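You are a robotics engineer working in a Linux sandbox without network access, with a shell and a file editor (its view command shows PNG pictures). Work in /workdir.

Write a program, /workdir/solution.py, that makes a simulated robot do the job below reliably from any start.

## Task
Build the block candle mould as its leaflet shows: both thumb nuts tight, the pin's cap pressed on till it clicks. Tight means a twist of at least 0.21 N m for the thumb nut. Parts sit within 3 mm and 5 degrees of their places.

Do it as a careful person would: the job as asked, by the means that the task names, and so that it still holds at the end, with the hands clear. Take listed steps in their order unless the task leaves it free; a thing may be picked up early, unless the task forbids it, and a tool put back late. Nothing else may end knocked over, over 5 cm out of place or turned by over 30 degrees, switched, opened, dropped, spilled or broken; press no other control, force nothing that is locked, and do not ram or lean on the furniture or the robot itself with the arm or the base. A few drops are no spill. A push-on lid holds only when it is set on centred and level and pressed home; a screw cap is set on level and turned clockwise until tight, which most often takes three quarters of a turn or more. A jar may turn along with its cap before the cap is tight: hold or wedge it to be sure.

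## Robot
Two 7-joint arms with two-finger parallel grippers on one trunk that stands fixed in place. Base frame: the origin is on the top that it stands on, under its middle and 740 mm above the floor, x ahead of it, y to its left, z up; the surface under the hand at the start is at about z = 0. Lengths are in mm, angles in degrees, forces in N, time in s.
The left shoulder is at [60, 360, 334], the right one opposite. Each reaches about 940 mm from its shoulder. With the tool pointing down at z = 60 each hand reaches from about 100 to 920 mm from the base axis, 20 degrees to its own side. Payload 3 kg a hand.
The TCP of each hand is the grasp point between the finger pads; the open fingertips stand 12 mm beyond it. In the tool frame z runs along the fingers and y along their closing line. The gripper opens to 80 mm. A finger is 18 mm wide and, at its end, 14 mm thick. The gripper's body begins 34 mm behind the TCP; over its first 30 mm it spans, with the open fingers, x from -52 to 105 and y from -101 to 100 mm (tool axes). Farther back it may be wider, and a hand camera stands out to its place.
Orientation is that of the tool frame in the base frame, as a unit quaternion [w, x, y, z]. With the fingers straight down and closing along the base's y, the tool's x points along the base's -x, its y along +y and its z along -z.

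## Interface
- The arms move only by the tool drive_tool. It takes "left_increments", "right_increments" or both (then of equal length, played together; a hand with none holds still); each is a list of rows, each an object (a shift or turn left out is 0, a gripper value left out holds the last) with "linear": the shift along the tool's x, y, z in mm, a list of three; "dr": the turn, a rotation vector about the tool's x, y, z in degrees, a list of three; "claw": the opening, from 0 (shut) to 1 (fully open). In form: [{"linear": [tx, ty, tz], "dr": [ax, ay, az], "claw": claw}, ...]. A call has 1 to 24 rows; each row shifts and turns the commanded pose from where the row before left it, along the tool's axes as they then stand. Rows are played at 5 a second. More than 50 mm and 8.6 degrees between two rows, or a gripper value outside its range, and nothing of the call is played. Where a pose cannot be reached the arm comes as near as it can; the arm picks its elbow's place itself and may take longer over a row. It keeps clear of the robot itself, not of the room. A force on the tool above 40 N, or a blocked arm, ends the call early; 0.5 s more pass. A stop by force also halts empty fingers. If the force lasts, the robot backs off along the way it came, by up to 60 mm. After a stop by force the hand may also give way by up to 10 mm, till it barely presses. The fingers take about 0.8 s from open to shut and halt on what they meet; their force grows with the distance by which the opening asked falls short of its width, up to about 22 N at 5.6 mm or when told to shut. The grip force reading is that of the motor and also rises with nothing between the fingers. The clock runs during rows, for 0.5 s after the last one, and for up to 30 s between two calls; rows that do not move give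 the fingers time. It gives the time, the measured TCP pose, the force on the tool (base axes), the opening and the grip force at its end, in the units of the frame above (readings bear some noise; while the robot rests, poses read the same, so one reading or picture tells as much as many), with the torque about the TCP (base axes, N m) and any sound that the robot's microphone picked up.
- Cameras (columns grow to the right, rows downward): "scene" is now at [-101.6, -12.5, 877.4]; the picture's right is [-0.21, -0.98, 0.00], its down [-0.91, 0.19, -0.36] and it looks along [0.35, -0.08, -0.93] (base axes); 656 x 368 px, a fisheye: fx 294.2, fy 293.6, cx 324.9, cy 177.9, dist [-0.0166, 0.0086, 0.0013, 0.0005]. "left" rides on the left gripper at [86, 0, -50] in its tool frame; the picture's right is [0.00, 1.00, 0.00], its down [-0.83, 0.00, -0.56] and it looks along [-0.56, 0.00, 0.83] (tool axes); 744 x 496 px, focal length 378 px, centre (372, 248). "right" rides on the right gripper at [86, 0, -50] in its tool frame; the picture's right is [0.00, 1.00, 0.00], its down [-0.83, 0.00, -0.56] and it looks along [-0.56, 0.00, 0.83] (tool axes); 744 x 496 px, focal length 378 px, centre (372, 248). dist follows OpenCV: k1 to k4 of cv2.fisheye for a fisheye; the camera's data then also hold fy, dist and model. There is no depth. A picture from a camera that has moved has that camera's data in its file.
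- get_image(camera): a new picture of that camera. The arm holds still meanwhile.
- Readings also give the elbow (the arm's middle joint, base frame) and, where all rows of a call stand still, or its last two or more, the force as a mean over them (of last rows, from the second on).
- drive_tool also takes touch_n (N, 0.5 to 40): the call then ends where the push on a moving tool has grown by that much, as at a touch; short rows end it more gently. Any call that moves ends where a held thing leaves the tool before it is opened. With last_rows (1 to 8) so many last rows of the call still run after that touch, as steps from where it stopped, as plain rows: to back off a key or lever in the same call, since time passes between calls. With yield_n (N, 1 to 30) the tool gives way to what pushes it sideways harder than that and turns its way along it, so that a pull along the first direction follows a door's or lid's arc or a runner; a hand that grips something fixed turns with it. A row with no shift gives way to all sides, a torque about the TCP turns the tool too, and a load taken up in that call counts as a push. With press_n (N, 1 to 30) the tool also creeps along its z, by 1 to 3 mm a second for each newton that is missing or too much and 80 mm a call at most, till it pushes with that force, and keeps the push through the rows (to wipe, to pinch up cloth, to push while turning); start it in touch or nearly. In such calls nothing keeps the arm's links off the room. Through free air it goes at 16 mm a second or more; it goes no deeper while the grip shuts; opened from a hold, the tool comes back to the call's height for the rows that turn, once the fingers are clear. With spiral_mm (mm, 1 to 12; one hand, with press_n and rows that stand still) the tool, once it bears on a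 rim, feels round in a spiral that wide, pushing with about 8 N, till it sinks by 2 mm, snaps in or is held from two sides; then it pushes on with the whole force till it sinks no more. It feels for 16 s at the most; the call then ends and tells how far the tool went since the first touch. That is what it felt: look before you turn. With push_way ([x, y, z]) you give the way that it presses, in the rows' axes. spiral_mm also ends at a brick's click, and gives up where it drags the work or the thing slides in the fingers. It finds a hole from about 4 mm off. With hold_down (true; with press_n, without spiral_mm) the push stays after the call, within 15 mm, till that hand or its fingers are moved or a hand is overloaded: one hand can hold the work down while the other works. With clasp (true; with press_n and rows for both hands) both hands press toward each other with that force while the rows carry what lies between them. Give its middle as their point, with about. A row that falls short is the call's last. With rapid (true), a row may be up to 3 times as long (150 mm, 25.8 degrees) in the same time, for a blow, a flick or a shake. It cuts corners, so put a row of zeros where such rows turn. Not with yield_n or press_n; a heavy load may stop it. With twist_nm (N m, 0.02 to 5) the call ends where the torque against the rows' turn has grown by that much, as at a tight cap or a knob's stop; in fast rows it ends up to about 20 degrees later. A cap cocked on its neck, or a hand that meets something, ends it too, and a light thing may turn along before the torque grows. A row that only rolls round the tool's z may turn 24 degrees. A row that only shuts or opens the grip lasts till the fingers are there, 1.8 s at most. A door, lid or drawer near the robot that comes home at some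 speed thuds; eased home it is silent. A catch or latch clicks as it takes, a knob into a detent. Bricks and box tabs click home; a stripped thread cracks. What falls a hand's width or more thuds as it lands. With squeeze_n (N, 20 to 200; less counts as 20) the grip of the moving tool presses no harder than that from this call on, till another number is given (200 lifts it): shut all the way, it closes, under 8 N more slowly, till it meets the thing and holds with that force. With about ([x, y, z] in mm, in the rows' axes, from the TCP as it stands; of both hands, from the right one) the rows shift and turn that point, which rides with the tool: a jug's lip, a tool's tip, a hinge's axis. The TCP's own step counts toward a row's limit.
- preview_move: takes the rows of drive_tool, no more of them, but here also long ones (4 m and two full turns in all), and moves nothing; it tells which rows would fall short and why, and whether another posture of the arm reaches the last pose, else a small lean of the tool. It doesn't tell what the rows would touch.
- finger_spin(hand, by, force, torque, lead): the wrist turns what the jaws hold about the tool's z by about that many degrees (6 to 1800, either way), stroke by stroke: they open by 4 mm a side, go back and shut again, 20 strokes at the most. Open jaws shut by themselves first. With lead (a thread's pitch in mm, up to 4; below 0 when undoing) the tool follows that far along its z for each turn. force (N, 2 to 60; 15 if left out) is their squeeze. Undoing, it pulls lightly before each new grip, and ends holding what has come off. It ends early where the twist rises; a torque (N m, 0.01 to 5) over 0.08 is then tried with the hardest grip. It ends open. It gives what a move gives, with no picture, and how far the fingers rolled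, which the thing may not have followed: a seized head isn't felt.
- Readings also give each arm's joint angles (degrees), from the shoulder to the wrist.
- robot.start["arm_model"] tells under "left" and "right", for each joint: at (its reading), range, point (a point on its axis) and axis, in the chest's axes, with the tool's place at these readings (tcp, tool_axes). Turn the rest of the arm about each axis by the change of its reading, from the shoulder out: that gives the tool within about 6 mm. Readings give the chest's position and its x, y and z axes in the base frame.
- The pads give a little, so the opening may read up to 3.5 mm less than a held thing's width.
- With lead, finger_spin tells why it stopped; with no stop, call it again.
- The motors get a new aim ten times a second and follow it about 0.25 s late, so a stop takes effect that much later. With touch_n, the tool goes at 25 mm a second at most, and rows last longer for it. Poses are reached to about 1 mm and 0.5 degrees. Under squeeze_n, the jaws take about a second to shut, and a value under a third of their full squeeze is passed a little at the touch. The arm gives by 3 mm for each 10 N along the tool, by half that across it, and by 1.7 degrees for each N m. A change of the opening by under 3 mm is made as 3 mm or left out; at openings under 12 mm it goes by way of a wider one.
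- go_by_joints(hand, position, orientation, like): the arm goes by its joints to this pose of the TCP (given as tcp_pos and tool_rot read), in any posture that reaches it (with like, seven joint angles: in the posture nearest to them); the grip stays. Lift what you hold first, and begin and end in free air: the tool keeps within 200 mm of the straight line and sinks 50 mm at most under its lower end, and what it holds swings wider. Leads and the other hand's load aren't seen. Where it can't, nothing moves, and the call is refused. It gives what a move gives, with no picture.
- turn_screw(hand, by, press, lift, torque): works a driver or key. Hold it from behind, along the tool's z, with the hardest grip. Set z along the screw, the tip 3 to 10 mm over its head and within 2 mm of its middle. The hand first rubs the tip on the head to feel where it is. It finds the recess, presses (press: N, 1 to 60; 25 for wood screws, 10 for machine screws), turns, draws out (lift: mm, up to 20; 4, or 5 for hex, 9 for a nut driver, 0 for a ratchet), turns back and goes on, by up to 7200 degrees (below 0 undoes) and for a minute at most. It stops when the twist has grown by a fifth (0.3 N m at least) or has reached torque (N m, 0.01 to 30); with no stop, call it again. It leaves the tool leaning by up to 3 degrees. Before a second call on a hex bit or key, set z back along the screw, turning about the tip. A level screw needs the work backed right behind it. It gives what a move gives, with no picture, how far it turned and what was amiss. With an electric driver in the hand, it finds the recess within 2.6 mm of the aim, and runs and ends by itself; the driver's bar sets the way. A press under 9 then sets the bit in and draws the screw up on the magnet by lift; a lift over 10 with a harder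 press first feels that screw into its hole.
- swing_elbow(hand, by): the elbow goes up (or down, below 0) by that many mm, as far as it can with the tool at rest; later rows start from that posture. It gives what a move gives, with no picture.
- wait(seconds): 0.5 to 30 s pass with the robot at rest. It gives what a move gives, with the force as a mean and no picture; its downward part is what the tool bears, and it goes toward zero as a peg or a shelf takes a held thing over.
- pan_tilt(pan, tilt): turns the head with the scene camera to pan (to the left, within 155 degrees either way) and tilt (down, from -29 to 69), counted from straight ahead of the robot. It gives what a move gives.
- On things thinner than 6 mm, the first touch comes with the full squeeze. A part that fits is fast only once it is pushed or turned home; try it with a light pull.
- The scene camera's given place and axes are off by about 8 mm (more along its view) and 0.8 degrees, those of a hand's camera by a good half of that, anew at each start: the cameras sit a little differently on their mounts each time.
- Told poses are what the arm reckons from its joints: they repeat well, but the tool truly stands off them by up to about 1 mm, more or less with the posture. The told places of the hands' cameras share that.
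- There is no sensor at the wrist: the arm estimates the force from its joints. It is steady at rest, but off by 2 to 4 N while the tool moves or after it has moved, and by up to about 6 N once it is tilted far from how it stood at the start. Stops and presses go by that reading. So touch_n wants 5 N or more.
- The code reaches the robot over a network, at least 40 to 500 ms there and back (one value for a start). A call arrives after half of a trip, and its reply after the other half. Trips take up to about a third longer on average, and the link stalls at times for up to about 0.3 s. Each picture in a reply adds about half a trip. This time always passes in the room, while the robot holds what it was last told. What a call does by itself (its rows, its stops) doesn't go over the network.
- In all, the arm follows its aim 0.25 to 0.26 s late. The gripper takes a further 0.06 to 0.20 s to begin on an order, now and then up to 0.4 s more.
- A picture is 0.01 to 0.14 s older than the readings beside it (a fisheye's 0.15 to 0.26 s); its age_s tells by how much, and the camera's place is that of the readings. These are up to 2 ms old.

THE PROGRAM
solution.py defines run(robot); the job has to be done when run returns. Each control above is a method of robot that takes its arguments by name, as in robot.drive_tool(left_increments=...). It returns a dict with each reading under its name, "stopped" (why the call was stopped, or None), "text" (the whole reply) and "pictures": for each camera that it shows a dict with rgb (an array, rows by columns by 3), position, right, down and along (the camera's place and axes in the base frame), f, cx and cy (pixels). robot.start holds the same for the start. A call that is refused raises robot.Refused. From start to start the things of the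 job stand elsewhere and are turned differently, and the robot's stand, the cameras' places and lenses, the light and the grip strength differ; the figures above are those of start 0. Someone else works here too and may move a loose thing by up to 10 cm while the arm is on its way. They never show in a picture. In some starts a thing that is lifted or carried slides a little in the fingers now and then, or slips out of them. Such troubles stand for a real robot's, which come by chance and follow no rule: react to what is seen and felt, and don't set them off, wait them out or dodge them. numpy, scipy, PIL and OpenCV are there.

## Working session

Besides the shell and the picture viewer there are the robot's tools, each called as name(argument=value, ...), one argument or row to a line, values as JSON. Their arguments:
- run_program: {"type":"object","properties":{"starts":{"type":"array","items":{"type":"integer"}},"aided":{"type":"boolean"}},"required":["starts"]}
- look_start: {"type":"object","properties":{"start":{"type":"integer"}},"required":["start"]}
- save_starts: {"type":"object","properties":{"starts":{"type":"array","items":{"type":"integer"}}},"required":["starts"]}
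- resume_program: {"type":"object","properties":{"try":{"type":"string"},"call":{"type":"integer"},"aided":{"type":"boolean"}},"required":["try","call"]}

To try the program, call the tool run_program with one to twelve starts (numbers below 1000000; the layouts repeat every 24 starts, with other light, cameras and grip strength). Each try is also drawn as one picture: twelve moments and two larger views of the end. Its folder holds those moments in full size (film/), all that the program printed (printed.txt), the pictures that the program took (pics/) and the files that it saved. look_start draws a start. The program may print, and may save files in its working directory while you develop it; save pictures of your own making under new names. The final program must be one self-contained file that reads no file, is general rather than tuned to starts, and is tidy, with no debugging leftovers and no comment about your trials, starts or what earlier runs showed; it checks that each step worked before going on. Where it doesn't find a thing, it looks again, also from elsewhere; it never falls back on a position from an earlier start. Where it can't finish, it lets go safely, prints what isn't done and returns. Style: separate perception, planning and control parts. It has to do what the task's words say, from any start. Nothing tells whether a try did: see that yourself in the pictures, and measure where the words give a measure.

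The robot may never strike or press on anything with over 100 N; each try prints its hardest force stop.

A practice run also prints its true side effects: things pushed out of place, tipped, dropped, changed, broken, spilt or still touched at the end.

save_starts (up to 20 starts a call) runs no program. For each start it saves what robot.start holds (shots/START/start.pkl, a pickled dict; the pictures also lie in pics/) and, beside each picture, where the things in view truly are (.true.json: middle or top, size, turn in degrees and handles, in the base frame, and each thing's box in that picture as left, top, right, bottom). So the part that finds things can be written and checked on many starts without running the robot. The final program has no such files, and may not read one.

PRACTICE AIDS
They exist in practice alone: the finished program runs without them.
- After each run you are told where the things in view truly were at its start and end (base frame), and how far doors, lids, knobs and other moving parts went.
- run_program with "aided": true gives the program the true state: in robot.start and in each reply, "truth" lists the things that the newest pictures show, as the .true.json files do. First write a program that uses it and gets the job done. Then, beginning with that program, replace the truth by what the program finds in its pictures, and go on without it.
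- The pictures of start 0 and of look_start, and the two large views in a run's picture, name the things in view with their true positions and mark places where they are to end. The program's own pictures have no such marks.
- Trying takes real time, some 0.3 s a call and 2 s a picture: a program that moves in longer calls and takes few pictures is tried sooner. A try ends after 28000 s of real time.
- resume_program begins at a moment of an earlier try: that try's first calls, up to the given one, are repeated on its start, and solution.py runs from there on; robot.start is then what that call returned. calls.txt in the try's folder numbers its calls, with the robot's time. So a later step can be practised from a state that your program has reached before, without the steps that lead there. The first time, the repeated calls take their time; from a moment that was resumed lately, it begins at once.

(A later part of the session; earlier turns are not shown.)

```bash
cd /workdir && grep -n -E "MOVE|Trouble|checkpoint|no longer|ACCESS|DRAG|RAKE" runs/062_start127/log.txt | cut -c1-220; ls runs/062_start127; cat dev/t_replay.py; cat dev/world.py | head -80
```

```text
60:=== checkpoint survey call 38
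61:MOVE pad right at [ 0.    0.   20.11] lean 50 drop 0 cost 7.0 to [ 259.92 -129.6    17.  ] base
122:=== checkpoint 0 call 79
123:MOVE pin right at [  0.   0. 110.] lean 0 drop 0 cost 2.3 to [ 259.87 -130.32   25.72] base
194:=== checkpoint 1 call 120
195:MOVE post left at [ 0.  0. 89.] lean 0 drop 0 cost 2.4 to [ 243.59 -178.55    7.45] base
303:=== checkpoint 2 call 188
304:MOVE post right at [ 0.  0. 89.] lean 0 drop 0 cost 1.0 to [ 307.58 -146.01    6.22] base
333:## Trouble: the right arm was stopped: stopped (right hand): the held thing left the tool; the commanded pose is now the measured one.
334:## The post is no longer in the fingers.
401:  MOVED post [ 0.42  1.25  2.34  4.34 -8.25  0.37]
408:MOVE post right at [ 0.    0.   91.68] lean 25 drop 0 cost 3.5 to [ 307.48 -145.85    6.95] base
425:## Trouble: the right hand was stopped: stopped in row 4 (right hand): the force on the tool changed by as much as was asked; the commanded pose now lies on the row's line, as far along as the tool got.
452:MOVE post right at [-0.    6.84 99.01] lean 10 drop 0 cost 4.4 to [ 309.01 -144.71    5.72] base
461:  MOVED post [ 0.79  1.38 -2.79  1.19  1.32  9.76]
466:  MOVED post [ 0.82 -0.14 -0.1   1.   -4.45  1.17]
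481:MOVE post right at [  0.45   5.54 101.51] lean 8 drop 0 cost 0.5 to [ 309.01 -144.71    5.72] base
520:=== checkpoint 3 call 288
521:MOVE post right at [ 0.  0. 89.] lean 0 drop 0 cost 0.7 to [275.91 -80.91   7.72] base
588:=== checkpoint 4 call 328
589:MOVE post left at [ 0.  0. 89.] lean 0 drop 0 cost 2.9 to [ 211.27 -113.58    7.57] base
600:  MOVED post [ 1.54 -0.52  1.91 -4.44  7.26 -0.27]
620:MOVE post left at [ 0.2   0.39 88.75] lean 8 drop 0 cost 2.0 to [ 211.27 -113.58    7.57] base
664:=== checkpoint 5 call 368
665:MOVE fluted wall right at [ 0.  0. 83.] lean 0 drop 17 cost 1.4 to [ 292.23 -113.9    19.97] base
745:=== checkpoint 6 call 411
746:MOVE fluted wall right at [ 0.    0.   84.61] lean 12 drop 17 cost 3.1 to [ 227.19 -145.24   21.28] base
822:=== checkpoint 7 call 453
823:MOVE smooth wall right at [ 0.  0. 83.] lean 0 drop 17 cost 3.4 to [ 275.62 -161.84   21.1 ] base
837:  MOVED smooth wall [ 0.16 -1.63 -1.32 -0.53 -0.13 -0.35]
896:=== checkpoint 8 call 490
897:MOVE smooth wall right at [ 0.  0. 83.] lean 0 drop 17 cost 2.3 to [244.61 -96.8   21.08] base
906:  MOVED rack [ 0.37  4.13  0.26 -0.    0.   -0.12]
927:MOVE smooth wall right at [-0.03  1.76 83.13] lean 0 drop 17 cost 1.8 to [244.61 -96.8   21.08] base
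980:=== checkpoint 9 call 534
981:MOVE frame right at [-60.   0.  13.] lean 0 drop 0 cost 1.0 to [ 260.33 -129.26  107.23] base
1008:MOVE frame right at [-59.81  -0.77  15.03] lean 6 drop 0 cost 0.1 to [ 260.33 -129.26  107.23] base
1054:=== checkpoint 10 call 580
1055:MOVE bar left at [14.   -0.   14.61] lean 12 drop 0 cost 4.0 to [ 259.78 -128.92  116.52] base
1136:=== checkpoint 11 call 629
1137:MOVE nut left at [ 0.  0. 15.] lean 0 drop 0 cost 3.4 to [ 189.38 -165.11  131.27] base
1157:## Trouble: the left hand was stopped: stopped in row 4 (left hand): the held thing left the tool; the commanded pose is now the measured one.
1158:## The nut is no longer in the fingers.
1207:MOVE nut right at [-0.    9.54 -2.01] lean 90 drop 0 cost 9.9 to [ 190.51 -163.4   131.43] base
1229:## Trouble: there is no free way for the right arm.
1230:MOVE nut right at [-0.    9.54 -2.01] lean 90 drop 0 cost 0.6 to [380.  20.   0.] None
1277:MOVE nut right at [-0.   0.   7.7] lean 90 drop 0 cost 7.3 to [ 189.35 -163.89  131.42] base
1301:## Trouble: there is no free way for the right arm.
1302:MOVE nut right at [-0.   0.   7.7] lean 90 drop 0 cost 9.3 to [ 189.35 -163.89  131.42] base
1303:## Trouble: there is no free way for the right arm.
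1304:MOVE nut right at [-0.   0.   7.7] lean 90 drop 0 cost 10.5 to [ 189.35 -163.89  131.42] base
1305:## Trouble: there is no free way for the right arm.
1306:MOVE nut right at [-0.   0.   7.7] lean 90 drop 0 cost 12.0 to [ 189.35 -163.89  131.42] base
1307:## Trouble: there is no free way for the right arm.
1308:MOVE nut right at [-0.   0.   7.7] lean 90 drop 0 cost 18.5 to [ 189.35 -163.89  131.42] base
1309:## Trouble: there is no free way for the right arm.
1310:## Trouble: neither arm has a way to take the nut to its place.
1325:## Trouble: neither arm has a way to take the nut to its place.
1341:MOVE nut right at [-0.   0.   7.7] lean 90 drop 0 cost 0.2 to [330.72 -93.92 131.02] base
1378:=== checkpoint 13 call 753
1379:ACCESS right 0 0.1
1545:=== checkpoint t13 call 863
1546:MOVE cap right at [ 0.  0. 14.] lean 0 drop 0 cost 1.8 to [ 259.36 -129.29  136.46] base
1622:=== checkpoint t14 call 907
calls.txt
cp_0.pkl
cp_1.pkl
cp_10.pkl
cp_11.pkl
cp_13.pkl
cp_2.pkl
cp_3.pkl
cp_4.pkl
cp_5.pkl
cp_6.pkl
cp_7.pkl
cp_8.pkl
cp_9.pkl
cp_survey.pkl
cp_t13.pkl
cp_t14.pkl
events.pkl
film
film.png
log.txt
pics
printed.txt
solution.py
v101.png
v103.png
v105.png
v118.png
v12.png
v120.png
v125.png
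v128.png
v131.png
v135.png
v139.png
v142.png
v145.png
v148.png
v15.png
v152.png
v157.png
v159.png
v161.png
v167.png
v172.png
v174.png
v176.png
v178.png
v18.png
v186.png
v188.png
v195.png
v197.png
v199.png
v205.png
v209.png
v21.png
v212.png
v215.png
v218.png
v221.png
v226.png
v232.png
v234.png
v236.png
v244.png
v247.png
v25.png
v253.png
v255.png
v257.png
v264.png
v268.png
v270.png
v272.png
v274.png
v286.png
v288.png
v29.png
v293.png
v295.png
v297.png
v303.png
v307.png
v309.png
v311.png
v313.png
v32.png
v326.png
v328.png
v335.png
v337.png
v339.png
v345.png
v35.png
v350.png
v352.png
v354.png
v356.png
v366.png
v368.png
v375.png
v377.png
v379.png
v38.png
v385.png
v390.png
v392.png
v394.png
v396.png
v409.png
v411.png
v417.png
v419.png
v421.png
v427.png
v432.png
v434.png
v436.png
v438.png
v45.png
v451.png
v453.png
v459.png
v461.png
v463.png
v47.png
v470.png
v475.png
v477.png
v479.png
v481.png
v488.png
v49.png
v490.png
v496.png
v498.png
v500.png
v506.png
v513.png
v515.png
v517.png
v519.png
v532.png
v534.png
v541.png
v543.png
v545.png
v55.png
v551.png
v559.png
v561.png
v563.png
v565.png
v578.png
v580.png
v587.png
v589.png
v591.png
v597.png
v6.png
v602.png
v605.png
v607.png
v609.png
v61.png
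v611.png
v613.png
v627.png
v629.png
v63.png
v635.png
v637.png
v639.png
v65.png
v650.png
v653.png
v656.png
v659.png
v663.png
v667.png
v67.png
v672.png
v674.png
v676.png
v682.png
v696.png
v699.png
v702.png
v705.png
v710.png
v712.png
v714.png
v720.png
v723.png
v726.png
v729.png
v732.png
v736.png
v738.png
v740.png
v742.png
v751.png
v753.png
v759.png
v761.png
v763.png
v77.png
v79.png
v84.png
v86.png
v861.png
v863.png
v868.png
v870.png
v872.png
v879.png
v88.png
v883.png
v886.png
v888.png
v890.png
v892.png
v894.png
v9.png
v905.png
v907.png
v94.png
v99.png
# t_replay.py run:kind:first_view ... : seeks a dropped part again in 4 recorded pictures (from the end), plans its move
exec(open('/workdir/dev/world.py').read()); import re,os
def log(*a): print(*a)
def replay(run,kind,back=0):
    d=glob.glob(f'/workdir/runs/{run}')[0]; cp=max(glob.glob(d+'/cp_*.pkl'),key=lambda f:pickle.load(open(f,'rb'))['call']); st=pickle.load(open(cp,'rb'))
    S,P=fromcp(run,os.path.basename(cp)[3:-4]); S.strangers=st['strangers'].astype(float)
    told=inverse(tool_pose(st['start'],'right'))@camera_pose(st['start']['pictures']['right']); views=[]
    files=sorted(glob.glob(d+'/pics/*_right.json'),key=lambda f:int(os.path.basename(f).split('_')[0]))
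    for f in files[len(files)-4-back:len(files)-back]:
        j=json.load(open(f)); j['rgb']=cv2.imread(f[:-4]+'png')[:,:,::-1]; views.append(View(j,camera_pose(j)@inverse(told),st['arms']['right'][0],30))
    seats=leaflet_steps(S.all_of(BASE)[0])
    for seat,(k,fast) in zip(seats,st['seats']): seat.part=None if k is None else S.things[k]
    v=views[0]; mid=v.eye-v.camera[:3,2]*v.eye[2]/v.camera[2,2]; L=Lookout(S,P,None)
    spare=[t for t in S.all_of(kind) if all(t is not s.part for s in seats)]
    th=min(spare,key=lambda t:fit(views,kind.shape,t.pose,t.pose,slacks(t)[0],S.blockers(t)).support)
    th.put(upright(*mid)); th.astray=True
    return S,P,L,views,th,mid,seats
if sys.argv[0].endswith('t_replay.py'):
  ims=[]
  for a in sys.argv[1:]:
    run,name,back=a.split(':'); kind=KINDS[name]; S,P,L,views,th,mid,seats=replay(run,kind,int(back)); t=time.time()
    seen=L.seek(views,th,mid,seats); ok=L.settle(th,seen); t1=time.time()
    ims+=[draw(w,[(kind.shape,seen.pose)],1.6,(Thing(kind,seen.pose).middle,120)) for w in views]; grid(ims,4)
    if ok:
        m=P.move([th],[next(s for s in seats if s.kind is kind and not s.part)])
        for _ in range(2):
          if not m:
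            d=P.drag(th); print('drag',d and (d[0].round(),d[1][1].side,round(d[1][1].cost,1)),round(time.time()-t1))
            if not d: break
            th.put(shift(*d[0])@th.pose); m=P.move([th],[next(s for s in seats if s.kind is kind and not s.part)])
        print(run,round(t1-t),'s; plan',m and (m.bring.side,round(m.cost,1),m.seat.on and m.seat.on.kind.name),round(time.time()-t1),'s',flush=True)
exec(open('/workdir/dev/env.py').read())
LL=pickle.load(open('/workdir/dev/layouts.pkl','rb'))
def world(s):
    L=LL[s]; S=Scene(); st=pickle.load(open(f'/workdir/shots/{s}/start.pkl','rb'))
    M={h:ArmModel(st['arm_model'][h],np.array(st['chest position'])) for h in('left','right')}
    for n,k in {'mould base':BASE,'top frame':FRAME,'centring bar':BAR,'mould pad':PAD,'thumb nut':NUT,'pin cap':CAP}.items():
        for e in L[n]: S.things.append(Thing(k,upright(*e[:2],0,e[3])@k.rest))
    for e in L['mould leaflet']+L.get('puzzle leaflet',[(L['mould leaflet'][0][0],L['mould leaflet'][0][1]+560,0,-90)]): S.things.append(Thing(LEAFLET,upright(*e[:2],0,e[3])@shift(y=-96)@LEAFLET.rest))
    P=np.array(L['corner post']); rack=Thing(RACK,upright(*P[:,:2].mean(0),0,P[0,3])@shift(26.5,-78.5)); S.things.append(rack)
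    for i,sl in enumerate(rack_slots(rack)):
        if i<5 or i in(5,7,10,12): S.things.append(Thing(sl.kind,sl.place,rack))
    S.table=Table([mkview(pickle.load(open(rundir(s)+f'/{o}.pkl','rb'))[0]) for o in('o1','o2')])
    return S,Planner(S,M)
def pitch_of(hold): return round(np.degrees(np.arcsin(np.clip(-hold.pose[2,0],-1,1))))
KINDS = {k.name: k for k in (BASE, RACK, REST, LEAFLET, PAD, PIN, POST, FLUTED_WALL, SMOOTH_WALL, FRAME, BAR, NUT, CAP)}
def fromcp(d,tag):
    st=pickle.load(open(sorted(glob.glob(f'/workdir/runs/{d}*'))[0]+f'/cp_{tag}.pkl','rb')); S=Scene(); s0=st['start']
    S.things=[Thing(KINDS[n],p) for n,p,_ in st['things']]
    for t,(_,_,on) in zip(S.things,st['things']): t.on=None if on is None else S.things[on]
    S.table=Table.__new__(Table); S.table._room=st['room'].astype(float)
    return S,Planner(S,{h:ArmModel(s0['arm_model'][h],np.array(s0['chest position'])) for h in('left','right')})
```

```bash
cd /workdir && grep -n -A6 -E "def (overturned|fallen)" src/*; grep -n -B1 -A8 -E "^class (Trouble|Refusal|NoWay|Bump|Shortfall|Impasse|GivenUp)" src/*; sed -n 1207,1232p runs/062_start127/log.txt | cut -c1-200; sed -n 1270,1345p runs/062_start127/log.txt | cut -c1-200
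```

```text
src/20_kit.py:356:    def fallen(self):
src/20_kit.py-357-        return self.on is None and tilt_of(self.place) > 1
src/20_kit.py-358-
src/20_kit.py-359-    @property
src/20_kit.py:360:    def overturned(self):
src/20_kit.py-361-        """Whether it is a low part that lies on its side or on its head."""
src/20_kit.py-362-        return self.kind.steepest == 180 and tilt_of(self.pose) > 45
src/20_kit.py-363-
src/20_kit.py-364-    def moved(self, step):
src/20_kit.py-365-        """Its like, a step away."""
src/20_kit.py-366-        return Thing(self.kind, shift(*step) @ self.pose)
src/10_geometry.py-19-
src/10_geometry.py:20:class Trouble(Exception):
src/10_geometry.py-21-    """A step did not work; the text says what was seen or felt."""
src/10_geometry.py-22-    weight = 1.0  # how much it counts toward giving the step up
src/10_geometry.py-23-    blame = 0  # how much it counts against the route that the hand was on
src/10_geometry.py-24-
src/10_geometry.py-25-
src/10_geometry.py:26:class Refusal(Trouble):
src/10_geometry.py-27-    """The robot would not carry out a motion; nothing has moved."""
src/10_geometry.py-28-    weight = 0.0
src/10_geometry.py-29-
src/10_geometry.py-30-
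src/10_geometry.py:31:class Shortfall(Trouble):
src/10_geometry.py-32-    """A hand did not get to its aim, though nothing stopped it."""
src/10_geometry.py-33-    blame = 1
src/10_geometry.py-34-
src/10_geometry.py-35-
src/10_geometry.py:36:class Bump(Trouble):
src/10_geometry.py-37-    """A hand met something on its way."""
src/10_geometry.py-38-    blame = 3
src/10_geometry.py-39-
src/10_geometry.py-40-
src/10_geometry.py:41:class NoWay(Trouble):
src/10_geometry.py-42-    """The planner finds no way to do a step."""
src/10_geometry.py-43-    weight = 3.0
src/10_geometry.py-44-
src/10_geometry.py-45-
src/10_geometry.py:46:class Impasse(Exception):
src/10_geometry.py-47-    """The job can't be finished; the text says why."""
src/10_geometry.py-48-
src/10_geometry.py-49-
src/10_geometry.py:50:class GivenUp(Impasse):
src/10_geometry.py-51-    """A step has been tried too often."""
src/10_geometry.py-52-
src/10_geometry.py-53-
src/10_geometry.py-54-# ================================================================================================
src/10_geometry.py-55-# Geometry
src/10_geometry.py-56-# ================================================================================================
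src/10_geometry.py-57-
src/10_geometry.py-58-def shift(x=0.0, y=0.0, z=0.0):
MOVE nut right at [-0.    9.54 -2.01] lean 90 drop 0 cost 9.9 to [ 190.51 -163.4   131.43] base
668 1127s drive r 2  p [ 247.6 -401.4  309.8] z [-0.18  0.53] F [ 0.4 -1.5  1.8] M [ 0.01  0.18 -0.01] w 43.3   
669 1130s go_by r 0  p [ 266.1 -376.7  330. ] z [-0.71  0.11] F [ 0.7 -2.2  0.3] M [ 0.06 -0.06 -0.11] w 43.3 [ -8 -29   2 148   2 107  -4]  
670 1131s drive r 1  p [ 266.  -376.7  330.1] z [-0.71  0.11] F [ 0.7 -2.3  0.2] M [ 0.06 -0.06 -0.1 ] w 43.3   
671 preview_move every row is in reach
672 image right
   track 414 nut [672] d [-0.44 -0.05 -0.01 -0.03 -0.01  0.  ] z 19.4 sup 0.93 95
673 1136s drive r 21  p [ 264.8 -378.1   91.8] z [-0.71  0.11] F [-0.8 -0.4  0.4] M [ 0.04 -0.03 -0.03] w 43.3 [ -8   4   2 159   2  63  -4]  
674 image right
   track 415 nut [672, 674] d [-0.22  0.45 -0.04 -0.1  -0.03  0.  ] z 19.8 sup 0.89 189
675 1138s drive r 5  p [ 266.2 -376.9   52.5] z [-0.71  0.11] F [-0.8  0.4  1.6] M [-0.24 -0.11  0.27] w 43.3   
676 image right
   track 416 nut [672, 674, 676] d [-0.12  0.6   0.03 -0.11 -0.14  0.  ] z 19.8 sup 0.81 283
   track 417 nut [672, 674, 676] d [-0.09  0.77 -0.23 -0.3  -0.43  0.  ] z 20.2 sup 0.82 283
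677 1140s drive r 8 {'touch_n': 9} p [ 265.7 -376.8   28.2] z [-0.71  0.11] F [ 0.8 -0.5  1.1] M [-0.06 -0.01  0.17] w 43.3 [ -8  18   2 157   2  51  -4]  
678 1142s drive r 2  p [ 265.7 -376.8   28.2] z [-0.71  0.11] F [ 1.  -0.4  1.4] M [-0.05  0.02  0.17] w 25.0   
  gripped 25.0
679 1144s drive r 6  p [ 265.1 -376.8   52.2] z [-0.71  0.11] F [ 1.8 -2.4 -0.4] M [ 0.04 -0.01 -0.35] w 25.0   
680 1145s drive r 5  p [ 265.4 -376.9   92.7] z [-0.71  0.11] F [ 0.9 -1.   0.9] M [-0.19 -0.14 -0.03] w 25.0   
681 1148s drive r 13  p [ 265.4 -376.2  330.1] z [-0.71  0.11] F [-0.5 -0.6  0.5] M [-0.05 -0.2  -0.18] w 25.0 [ -7 -29   1 148   2 107  -3]  
682 image right
   track 418 nut [682] d [-0.08 -0.05 -0.02  0.   -0.01 -0.01] z 322.2 sup 0.67 70
## Trouble: there is no free way for the right arm.
MOVE nut right at [-0.    9.54 -2.01] lean 90 drop 0 cost 0.6 to [380.  20.   0.] None
683 1155s go_by r 0  p [373.8  27.1 329.9] z [ 0. -0.] F [-0.5 -1.8 -1.3] M [ 0.2   0.01 -0.16] w 25.0 [ 48  -8   3 128   0  60  96]  
684 1156s drive r 1  p [374.   26.7 329.9] z [ 0. -0.] F [-0.4 -1.8 -1.2] M [ 0.2   0.03 -0.17] w 25.0   
   track 435 nut [696, 699, 702, 705] d [  0.38  -3.36   4.02 -16.21  -5.38   0.96] z 7.5 sup 0.61 302
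   track 436 nut [696, 699, 702, 705] d [-0.36 -0.52 -0.24  0.93  4.42 -0.  ] z 17.3 sup 0.44 380
   track 437 nut [696, 699, 702, 705] d [ 0.96  0.69  0.39  5.02 -9.4   0.81] z 19.0 sup 0.54 366
   track 438 nut [696, 699, 702, 705] d [  1.84  -2.4    0.99 -13.93 -13.1    0.07] z 7.1 sup 0.55 308
  SEEK nut [375.6  24.9  12.6  85.   34.   35. ] 0.93 None [0.57, 0.59, 0.81, 0.93]
## The nut is found 1 mm from where it was thought to be, tilted by 90 degrees.
   track 439 post [696, 699, 702, 705] d [-0.17  0.12  0.    0.06  0.01 -0.44] z 6.9 sup 0.91 217
MOVE nut right at [-0.   0.   7.7] lean 90 drop 0 cost 7.3 to [ 189.35 -163.89  131.42] base
706 1207s drive r 2  p [316.2 -55.3 296.8] z [-0.09 -0.11] F [-0.4 -1.6  1.1] M [ 0.07 -0.03  0.17] w 43.3   
707 1210s go_by r 0  p [380.9  19.4 330.1] z [0.01 0.01] F [ 1.1 -0.7  0.2] M [-0.07  0.26  0.09] w 43.3 [ 52  -9  -2 129   0  59 -84]  
708 1211s drive r 1  p [380.9  19.4 330. ] z [0.01 0.01] F [ 1.  -0.9  0. ] M [-0.04  0.24  0.09] w 43.3   
709 preview_move every row is in reach
710 image right
   track 440 nut [710] d [-0.49 -0.13  0.45  0.02 -0.2   0.  ] z 13.1 sup 0.85 85
   track 441 nut [710] d [-0.51 -0.25  0.44 -0.03 -0.47  0.  ] z 13.0 sup 0.85 85
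711 1216s drive r 23  p [380.8  19.3  77. ] z [0.01 0.01] F [ 1.8 -1.2  1. ] M [0.18 0.29 0.14] w 43.3 [ 50  19   0 138   0  22 -84]  
712 image right
   track 442 nut [710, 712] d [-0.43  0.9   0.5   0.01 -0.16 -0.  ] z 14.1 sup 0.82 159
   track 443 nut [710, 712] d [-0.61  1.34  0.62  0.63  0.43  0.02] z 14.5 sup 0.85 159
713 1218s drive r 5  p [380.5  18.6  38.9] z [0.01 0.01] F [ 2.3 -2.6  0.4] M [0.36 0.24 0.24] w 43.3   
714 image right
   track 444 nut [710, 712, 714] d [-0.47  0.66  0.27  0.2  -0.08  0.  ] z 13.9 sup 0.84 231
   track 445 nut [710, 712, 714] d [-0.48  0.84  0.32  0.57 -0.16 -0.  ] z 14.0 sup 0.83 231
715 1221s drive r 8 {'touch_n': 9} p [380.2  19.7  14. ] z [0.01 0.01] F [ 1.6 -3.8  1.2] M [0.26 0.12 0.18] w 43.3 [ 49  29   0 136  -1  15 -84]  
716 1222s drive r 2  p [380.3  19.7  14. ] z [0.01 0.01] F [ 1.7 -3.7  1.1] M [0.27 0.1  0.19] w 25.4   
  gripped 25.4
717 1224s drive r 6  p [380.3  19.6  37.4] z [0.01 0.01] F [ 1.5 -3.1  0.5] M [ 0.27  0.1  -0.08] w 25.4   
718 1226s drive r 5  p [379.7  19.4  78.6] z [0.01 0.01] F [ 0.  -3.2 -0.5] M [ 0.26  0.09 -0.22] w 25.4   
719 1229s drive r 14  p [378.9  20.2 329.7] z [ 0.01 -0.  ] F [ 0.6 -2.2 -0.6] M [ 0.06  0.23 -0.11] w 25.4 [ 46  -9   4 129   0  59 -84]  
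720 image right
   track 446 nut [720] d [-0.13  0.11 -0.09 -0.    0.01 -0.  ] z 330.0 sup 0.53 43
## Trouble: there is no free way for the right arm.
MOVE nut right at [-0.   0.   7.7] lean 90 drop 0 cost 9.3 to [ 189.35 -163.89  131.42] base
## Trouble: there is no free way for the right arm.
MOVE nut right at [-0.   0.   7.7] lean 90 drop 0 cost 10.5 to [ 189.35 -163.89  131.42] base
## Trouble: there is no free way for the right arm.
MOVE nut right at [-0.   0.   7.7] lean 90 drop 0 cost 12.0 to [ 189.35 -163.89  131.42] base
## Trouble: there is no free way for the right arm.
MOVE nut right at [-0.   0.   7.7] lean 90 drop 0 cost 18.5 to [ 189.35 -163.89  131.42] base
## Trouble: there is no free way for the right arm.
## Trouble: neither arm has a way to take the nut to its place.
721 1239s go_by r 0  p [ 390.4 -429.4  510. ] z [-0.56  0.  ] F [ 1.2 -1.4  0.2] M [ 0.08  0.12 -0.09] w 25.4 [ -4 -16  -4 108  -6 122  -9]  
722 1240s drive r 1  p [ 390.5 -429.4  509.8] z [-0.56  0.  ] F [ 1.2 -1.5  0.4] M [ 0.05  0.09 -0.09] w 25.4   
723 image right
   track 447 nut [723] d [-0.15  0.13 -0.1  -0.    0.01 -0.  ] z 506.1 sup 0.56 43
724 1243s go_by r 0  p [390.6 -58.9 510.1] z [-0.56  0.  ] F [ 0.7 -2.6 -0.8] M [ 0.12 -0.09 -0.22] w 25.4 [  3  -2  29  94  20 116  36]  
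725 1243s drive r 1  p [390.6 -59.  510. ] z [-0.56 -0.  ] F [ 0.6 -2.6 -0.8] M [ 0.14 -0.09 -0.21] w 25.4   
726 image right
   track 448 nut [726] d [-0.17  0.13 -0.1  -0.    0.   -0.  ] z 506.3 sup 0.58 43
   track 449 base [723, 726] d [ 0.79  0.63 -0.37  0.01  0.02 -0.01] z -0.4 sup 0.8 522
   track 450 base [723, 726] d [ 0.81  0.68 -0.53  0.04  0.06 -0.02] z -0.5 sup 0.81 522
   track 451 rack [723, 726] d [-1.98  0.25 -0.2  -0.01  0.   -0.03] z -0.2 sup 0.89 438
   track 452 nut [723, 726] d [-0.06  0.07  0.1   0.    0.    0.  ] z 0.1 sup 0.83 141
   track 453 nut [723, 726] d [-0.06  0.1   0.16  0.    0.    0.  ] z 0.2 sup 0.83 141
   track 454 cap [723, 726] d [-0.1   0.18 -0.41  0.   -0.    0.  ] z -0.4 sup 0.87 83
## Trouble: neither arm has a way to take the nut to its place.
727 1248s go_by r 0  p [ 390.6 -428.6  509.2] z [-0.56 -0.  ] F [-1. -1. -1.] M [ 0.03 -0.07 -0.03] w 25.4 [ -5 -16  -2 108  -6 122  -9]  
728 1249s drive r 1  p [ 390.8 -429.5  510.3] z [-0.56 -0.  ] F [-0.5 -0.8 -1.1] M [-0.09 -0.11 -0.1 ] w 25.4   
729 image right
   track 455 nut [729] d [-0.12  0.14 -0.1  -0.   -0.01 -0.  ] z 506.6 sup 0.53 43
730 1252s go_by r 0  p [390.  -59.  509.7] z [-0.56  0.  ] F [ 0.8 -3.  -0.7] M [ 0.03  0.08 -0.22] w 25.4 [  2  -2  30  94  20 116  36]  
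731 1252s drive r 1  p [390.5 -59.1 510. ] z [-0.56 -0.  ] F [ 1.  -2.8 -0.8] M [ 0.01  0.09 -0.24] w 25.4   
732 image right
   track 456 nut [732] d [-0.16  0.13 -0.1  -0.    0.01 -0.  ] z 506.3 sup 0.58 43
   track 457 base [729, 732] d [ 1.24  0.59 -0.46  0.01  0.02 -0.03] z -0.5 sup 0.76 530
   track 458 base [729, 732] d [ 1.28  0.63 -0.65  0.04  0.05 -0.06] z -0.6 sup 0.76 530
   track 459 rack [729, 732] d [-1.87  0.37  0.2  -0.01 -0.   -0.03] z 0.2 sup 0.84 433
   track 460 rack [729, 732] d [-1.95  0.38  0.11 -0.03 -0.   -0.05] z 0.1 sup 0.85 433
   track 461 nut [729, 732] d [ 0.07  0.13  0.1  -0.    0.    0.  ] z 0.1 sup 0.83 141
   track 462 nut [729, 732] d [0.09 0.17 0.17 0.   0.   0.  ] z 0.2 sup 0.84 141
   track 463 cap [729, 732] d [ 0.18  0.23 -0.37  0.   -0.   -0.  ] z -0.4 sup 0.86 83
MOVE nut right at [-0.   0.   7.7] lean 90 drop 0 cost 0.2 to [330.72 -93.92 131.02] base
733 1256s go_by r 0  p [331.2 -94.2 330.2] z [-0.32 -0.95] F [ 2.8  0.6 -0.2] M [-0.1   0.   -0.13] w 25.4 [ 56  25   0 102 -23 140 -18]  
734 1257s drive r 1  p [330.4 -94.3 330.2] z [-0.32 -0.95] F [ 2.8  0.4 -0.3] M [-0.16 -0.07 -0.21] w 25.4   
735 preview_move every row is in reach
736 image right
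```

```bash
cd /workdir && ls dev; cat dev/m_all.py; cat dev/m_flip.py; cat dev/t_fall.py
```

```text
ba.py
base0.py
cm.py
dims.py
ends.py
env.py
ev.py
final.py
gripset.py
gs.py
harness.py
lay.py
layid.py
layouts.pkl
lg.sh
m_all.py
m_bar.py
m_cap.py
m_drag.py
m_drop.py
m_flip.py
m_hang.py
m_mix.py
m_n73.py
m_near.py
m_null.py
m_nut.py
m_nut2.py
m_pad.py
m_ped.py
m_rake.py
m_rake2.py
m_self.py
m_servo.py
m_short.py
m_slide.py
m_steps.py
m_survey.py
m_tw.py
meas.py
meas2.py
meas3.py
mk.py
mont.py
p_lay.py
p_over.py
p_self.py
pp.py
rp.py
sub.py
sum.sh
t_18.py
t_cap.py
t_capfit.py
t_case.py
t_fall.py
t_fallwhy.py
t_find.py
t_fit.py
t_flip.py
t_frames.py
t_grip.py
t_hard.py
t_inhand.py
t_kin.py
t_map.py
t_opt.py
t_opt2.py
t_plan.py
t_pocket.py
t_pocket2.py
t_prof.py
t_reach.py
t_replay.py
t_reseek.py
t_retrack.py
t_seek.py
t_seekset.py
t_seekshow.py
t_self.py
t_selfeval.py
t_selffit.py
t_selfres.py
t_surv.py
t_surv2.py
t_tab.py
t_why.py
tr.py
world.py
def dev_main(b, st):
    b.build()
BASES={0: (145, -137), 1: (382, -413), 2: (385, -112), 3: (359, -105), 4: (322, -411), 5: (320, -207), 6: (367, -115), 7: (260, -130), 8: (279, -117), 9: (401, -111), 10: (364, -397), 11: (319, -158), 12: (387, -308), 13: (191, -74), 14: (304, -81), 15: (326, -393), 16: (309, -168), 17: (295, -106), 18: (255, -106), 19: (349, -123), 20: (308, -413), 21: (349, -392), 22: (178, -53), 23: (329, -36)}
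def do_survey(b):
    if not b.seats:
        b.pilot.begin(); b.lookout.survey(); b.seats = leaflet_steps(*b.scene.all_of(BASE)); checkpoint(b, 'survey')
    at = b.scene.all_of(BASE)[0].pose[:2, 3]
    return min(BASES, key=lambda s: np.linalg.norm(at - BASES[s]))
_tipped = tipped
def tipped(kind, hold, tilt):
    if tilt != 180: return _tipped(kind, hold, tilt)
    poses = [FINGERS_DOWN @ turn(y=pitch) @ inverse(hold.pose) for pitch in range(-40, 71, 2)]
    for pose in sorted(poses, key=lambda pose: abs(tilt_of(pose) - tilt)):
        if abs(tilt_of(pose) - tilt) > 32: break
        for height in (0, 5):
            low = shift(*-carry(pose, [0, 0, kind.height / 2])[:2], height - carry(pose, kind.shape.skin)[:, 2].min())
            if hand_is_clear(np.zeros((0, 3)), [low @ pose @ hold.pose], opening_for(hold, False)): return [low @ pose]
    return []
def tip_to(b, thing, goal):
    spots = {tuple(s.pose[:3, 3]) for s in b.planner.bare_spots(thing)[:: 2 if thing.kind is PAD else 1][:3]}
    seats = [Seat(thing.kind, upright(*spot, yaw), 0, tilt=goal) for spot in spots for yaw in range(0, 360, 45)]
    t = time.process_time(); move = b.planner.direct(thing, seats, b.grip); log('plan', goal, round(time.process_time() - t))
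    if move is None: raise NoWay('no tip')
    log('TIP', goal, round(tilt_of(move.twin)))
    b.carry_out(move)
def dev_main(b, st):
    L = do_survey(b)
    if L in (15, 18):
        for chore in (b.make_room, b.clear_the_way):
            while not b.attempt(chore): pass
        while not b.seats[0].done: b.attempt(b.advance, b.seats[0])
        return
    kind = {8: NUT, 13: PAD, 6: CAP}[L]
    thing = max(b.scene.all_of(kind), key=lambda t: t.pose[0, 3])
    for goal in (90, 180, 90, 0):
        for k in range(5):
            if not b.upset and not b.grip and abs(tilt_of(thing.pose) - goal) < 10: break
            b.attempt(tip_to, b, thing, goal)
# t_fall.py kind first count : plans for parts that lie anyhow on the bare table
exec(open('/workdir/dev/world.py').read())
def settle(kind,pose,goal):
    ax=unit(np.cross(UP,pose[:3,2])); R=turn(*(ax*(goal-tilt_of(pose))))
    p=shift(*pose[:3,3])@R@shift(*-pose[:3,3])@pose
    return shift(z=-carry(p,kind.shape.skin)[:,2].min())@p
WC={}
def case(kind,n):
    rng=np.random.default_rng(n); s=int(rng.integers(24))
    S,P=world(s); base=S.all_of(BASE)[0]; S.strangers=S.table.strangers(S.clutter())
    for p in P.elbow_room(base)[:1]: base.put(shift(*(p-base.pose[:3,3]))@base.pose)
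    fr,ba=S.all_of(FRAME)[0].pose,S.all_of(BAR)[0].pose
    S.things.append(Thing(REST,upright(*carry(fr,[0,26*np.sign(carry(inverse(fr),ba[:3,3])[1]),0])[:2],0,yaw_of(fr))))
    steps=leaflet_steps(base); mine=[x for x in steps if x.kind is kind]; seat=mine[int(rng.integers(len(mine)))]
    for x in steps[:steps.index(seat)]:
        t=[t for t in S.all_of(x.kind) if t.on is not base][-1]; t.place,t.on=x.place,base; x.part=t
    th=[t for t in S.all_of(kind) if t.on is not base][0]; src=th.pose[:2,3].copy(); cl=S.clutter(th)
    while True:
        at=src+rng.uniform(0,1)*(seat.pose[:2,3]-src)+rng.normal(0,80,2)
        tilt={PIN:94.0,POST:90,FLUTED_WALL:90}.get(kind,rng.choice([90,180]) if kind is not PAD else 180)
        if kind in (FRAME,BAR): tilt=0
        p=turn(z=rng.uniform(0,360))@turn(x=tilt)@shift(z=-kind.height/2); p=shift(*at,-carry(p,kind.shape.skin)[:,2].min())@p
        sk=carry(p,kind.shape.skin)
        if cl.distance(sk).min()>6 and S.table.room(sk).min()>0: break
    th.put(p); return s,S,P,th,seat,steps
if sys.argv[0].endswith('t_fall.py'):
  kind=KINDS[sys.argv[1]]; ok=0
  for n in (map(int,sys.argv[2].split(',')) if ',' in sys.argv[2] else range(int(sys.argv[2]),int(sys.argv[2])+int(sys.argv[3]))):
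    s,S,P,th,seat,steps=case(kind,n); out=f'{n} L{s} {th.middle[:2].round()} gap {S.clutter(th).distance(carry(th.pose,kind.shape.skin)).min():.0f} tilt {tilt_of(th.pose):.0f}:'; t=time.time()
    for k in range(7):
        m=P.move([th],[seat])
        if not m:
            t0=time.time(); d=P.drag(th)
            if not d: out+=f' NONE({time.time()-t0:.0f}s)'; break
            out+=f' DRAG{d[0][:2].round()}{d[1][1].side[0]}{tilt_of(d[1][1].work@FINGERS_DOWN):.0f}({d[1][1].cost:.0f},{time.time()-t0:.0f}s)'; th.put(shift(*d[0])@th.pose); continue
        pose=m.seat.pose@m.twin
        out+=f" {m.bring.side[0]}{[round(np.degrees(np.arcsin(np.clip(r.work[2,0],-1,1)))) for r in (m.fetch,m.bring)]}({m.cost:.0f})>{m.seat.on.kind.name if m.seat.on else 'table'}"
        if m.seat is seat: ok+=1; break
        th.put(settle(kind,pose,m.seat.tilt) if m.seat.tilt else upright(*pose[:2,3],0,20) if m.seat.tilt==0 else m.seat.pose if m.seat.on else pose,m.seat.on)
    print(out,f'{time.time()-t:.0f}s',flush=True)
  print('ok',ok)
```

```bash
cd /workdir && cp -r src tmp/src_062 && cat dev/sub.py && cat dev/t_plan.py && grep -c "no free way" runs/05[4-9]*/log.txt runs/06*/log.txt runs/055*/printed.txt | grep -v ":0"
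```

```text
def sub(f,a,b):
    import glob
    f=glob.glob(f'/workdir/src/{f}*')[0]
    s=open(f).read(); assert s.count(a)==1,(f,a,s.count(a)); open(f,'w').write(s.replace(a,b))
exec(open('/workdir/dev/world.py').read())
import os; LIM=float(os.environ.get("LIM",999))
def show(m): return f'{m.bring.side[0]}{-pitch_of(m.hold) or ""}'+(f'd{m.drop}' if m.drop else '')+f'({m.cost:.0f})'
def acc(P,*a):
    try: r=P.access(*a); return f'{r[1].side[0]}{-pitch_of(r[0])}({r[1].cost:.0f})'
    except Trouble: return 'NONE'
for s in map(int,sys.argv[1:]):
    S,P=world(s); base=S.all_of(BASE)[0]; row=f'{s:2d}'; t=time.time(); steps=leaflet_steps(base)
    step=next((x for x in [p-base.pose[:3,3] for p in P.elbow_room(base)] if np.linalg.norm(x)<LIM and acc(P,base,base.pose,BASE.holds,lambda w:between(w,shift(*x)@w,10))!="NONE"),None)
    if step is not None: row+=f' slide {step.round()} '+acc(P,base,base.pose,BASE.holds,lambda w:between(w,shift(*step)@w,10)); base.put(shift(*step)@base.pose)
    for kind in (NUT,CAP):
        seats=[x for x in steps if x.kind is kind]; filled=steps[:steps.index(seats[0])]
        for th in S.all_of(kind):
            if not P.direct(th,seats,None,filled):
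                m=P.relay(th,seats,None,filled); row+=f' early {kind.name}:'+(show(m) if m else 'NONE')
                if m: th.put(m.seat.pose@m.twin)
    for seat in steps:
        ths=[x for x in S.all_of(seat.kind) if x.on is not base]; row+=f' {seat.kind.name[:2]}:'
        for k in range(3):
            m=P.move(ths[:1] if seat.kind is POST else ths,[seat])
            if not m: row+='NONE'; th=ths[0]; break
            row+=show(m); th=m.thing
            if m.seat is seat: break
            th.put(m.seat.pose@m.twin,m.seat.on); row+='>'
        th.place,th.on=seat.place,base
        if seat.kind is NUT:
            row+="+"+acc(P,th,shift(z=-THREAD)@seat.pose,NUT.holds,lambda w:stroke_poses(seat.pose,w)[1:])
        if seat.kind is CAP: row+='+'+acc(P,th,seat.pose,CAP_PUSHES)
    print(row,round(time.time()-t),flush=True)
runs/056_start110/log.txt:1
runs/056_start117/log.txt:1
runs/059_start217/log.txt:2
runs/060_start117/log.txt:2
runs/061_start230/log.txt:2
runs/062_start121/log.txt:2
runs/062_start127/log.txt:6
runs/055_start97/printed.txt:1
```

```bash
cd /workdir && for r in 056_start110 056_start117 059_start217 060_start117 061_start230 062_start121; do echo == $r; grep -E "MOVE |no free way" runs/$r/log.txt | grep -B1 -A1 "no free way" | cut -c1-150; done
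```

```text
== 056_start110
MOVE nut left at [ 0.    0.   17.68] lean 25 drop 0 cost 5.5 to [306.07  -2.74 131.17] base
## Trouble: there is no free way for the left arm.
MOVE nut left at [ 0.    0.   17.68] lean 25 drop 0 cost 6.1 to [306.07  -2.74 131.17] base
== 056_start117
MOVE post right at [ 0.  0. 89.] lean 0 drop 0 cost 1.4 to [ 385.64 -355.16    6.29] base
## Trouble: there is no free way for the right arm.
MOVE post right at [ 0.  0. 89.] lean 0 drop 0 cost 1.4 to [ 385.64 -355.16    6.29] base
== 059_start217
MOVE post right at [ 0.  0. 89.] lean 0 drop 0 cost 0.9 to [ 433.46 -411.66    7.09] base
## Trouble: there is no free way for the right arm.
MOVE post right at [ 0.  0. 89.] lean 0 drop 0 cost 1.8 to [ 433.46 -411.66    7.09] base
## Trouble: there is no free way for the right arm.
MOVE post right at [ 0.  0. 89.] lean 0 drop 0 cost 3.0 to [ 433.46 -411.66    7.09] base
== 060_start117
MOVE post right at [ 0.  0. 89.] lean 0 drop 0 cost 1.4 to [ 385.35 -355.34    6.36] base
## Trouble: there is no free way for the right arm.
MOVE post right at [ 0.  0. 89.] lean 0 drop 0 cost 1.4 to [ 385.35 -355.34    6.36] base
## Trouble: there is no free way for the right arm.
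MOVE post right at [ 0.    0.   90.61] lean 12 drop 0 cost 1.5 to [ 385.35 -355.34    6.36] base
== 061_start230
MOVE pad right at [ -0.   -15.    20.39] lean 30 drop 0 cost 9.9 to [304.1  -80.88  17.17] base
## Trouble: there is no free way for the right arm.
MOVE pad left at [ -0.   -15.    20.39] lean 30 drop 0 cost 10.1 to [304.1  -80.88  17.17] base
--
MOVE pad left at [ -0.   -15.    20.39] lean 30 drop 0 cost 11.4 to [304.1  -80.88  17.17] base
## Trouble: there is no free way for the left arm.
MOVE pad right at [ -0.   -15.    20.39] lean 30 drop 0 cost 11.5 to [304.1  -80.88  17.17] base
== 062_start121
MOVE post right at [ 0.  0. 89.] lean 0 drop 0 cost 0.9 to [ 433.17 -411.5     7.18] base
## Trouble: there is no free way for the right arm.
MOVE post right at [ 0.  0. 89.] lean 0 drop 0 cost 1.8 to [ 433.17 -411.5     7.18] base
## Trouble: there is no free way for the right arm.
MOVE post right at [ 0.  0. 89.] lean 0 drop 0 cost 3.0 to [ 433.17 -411.5     7.18] base
```

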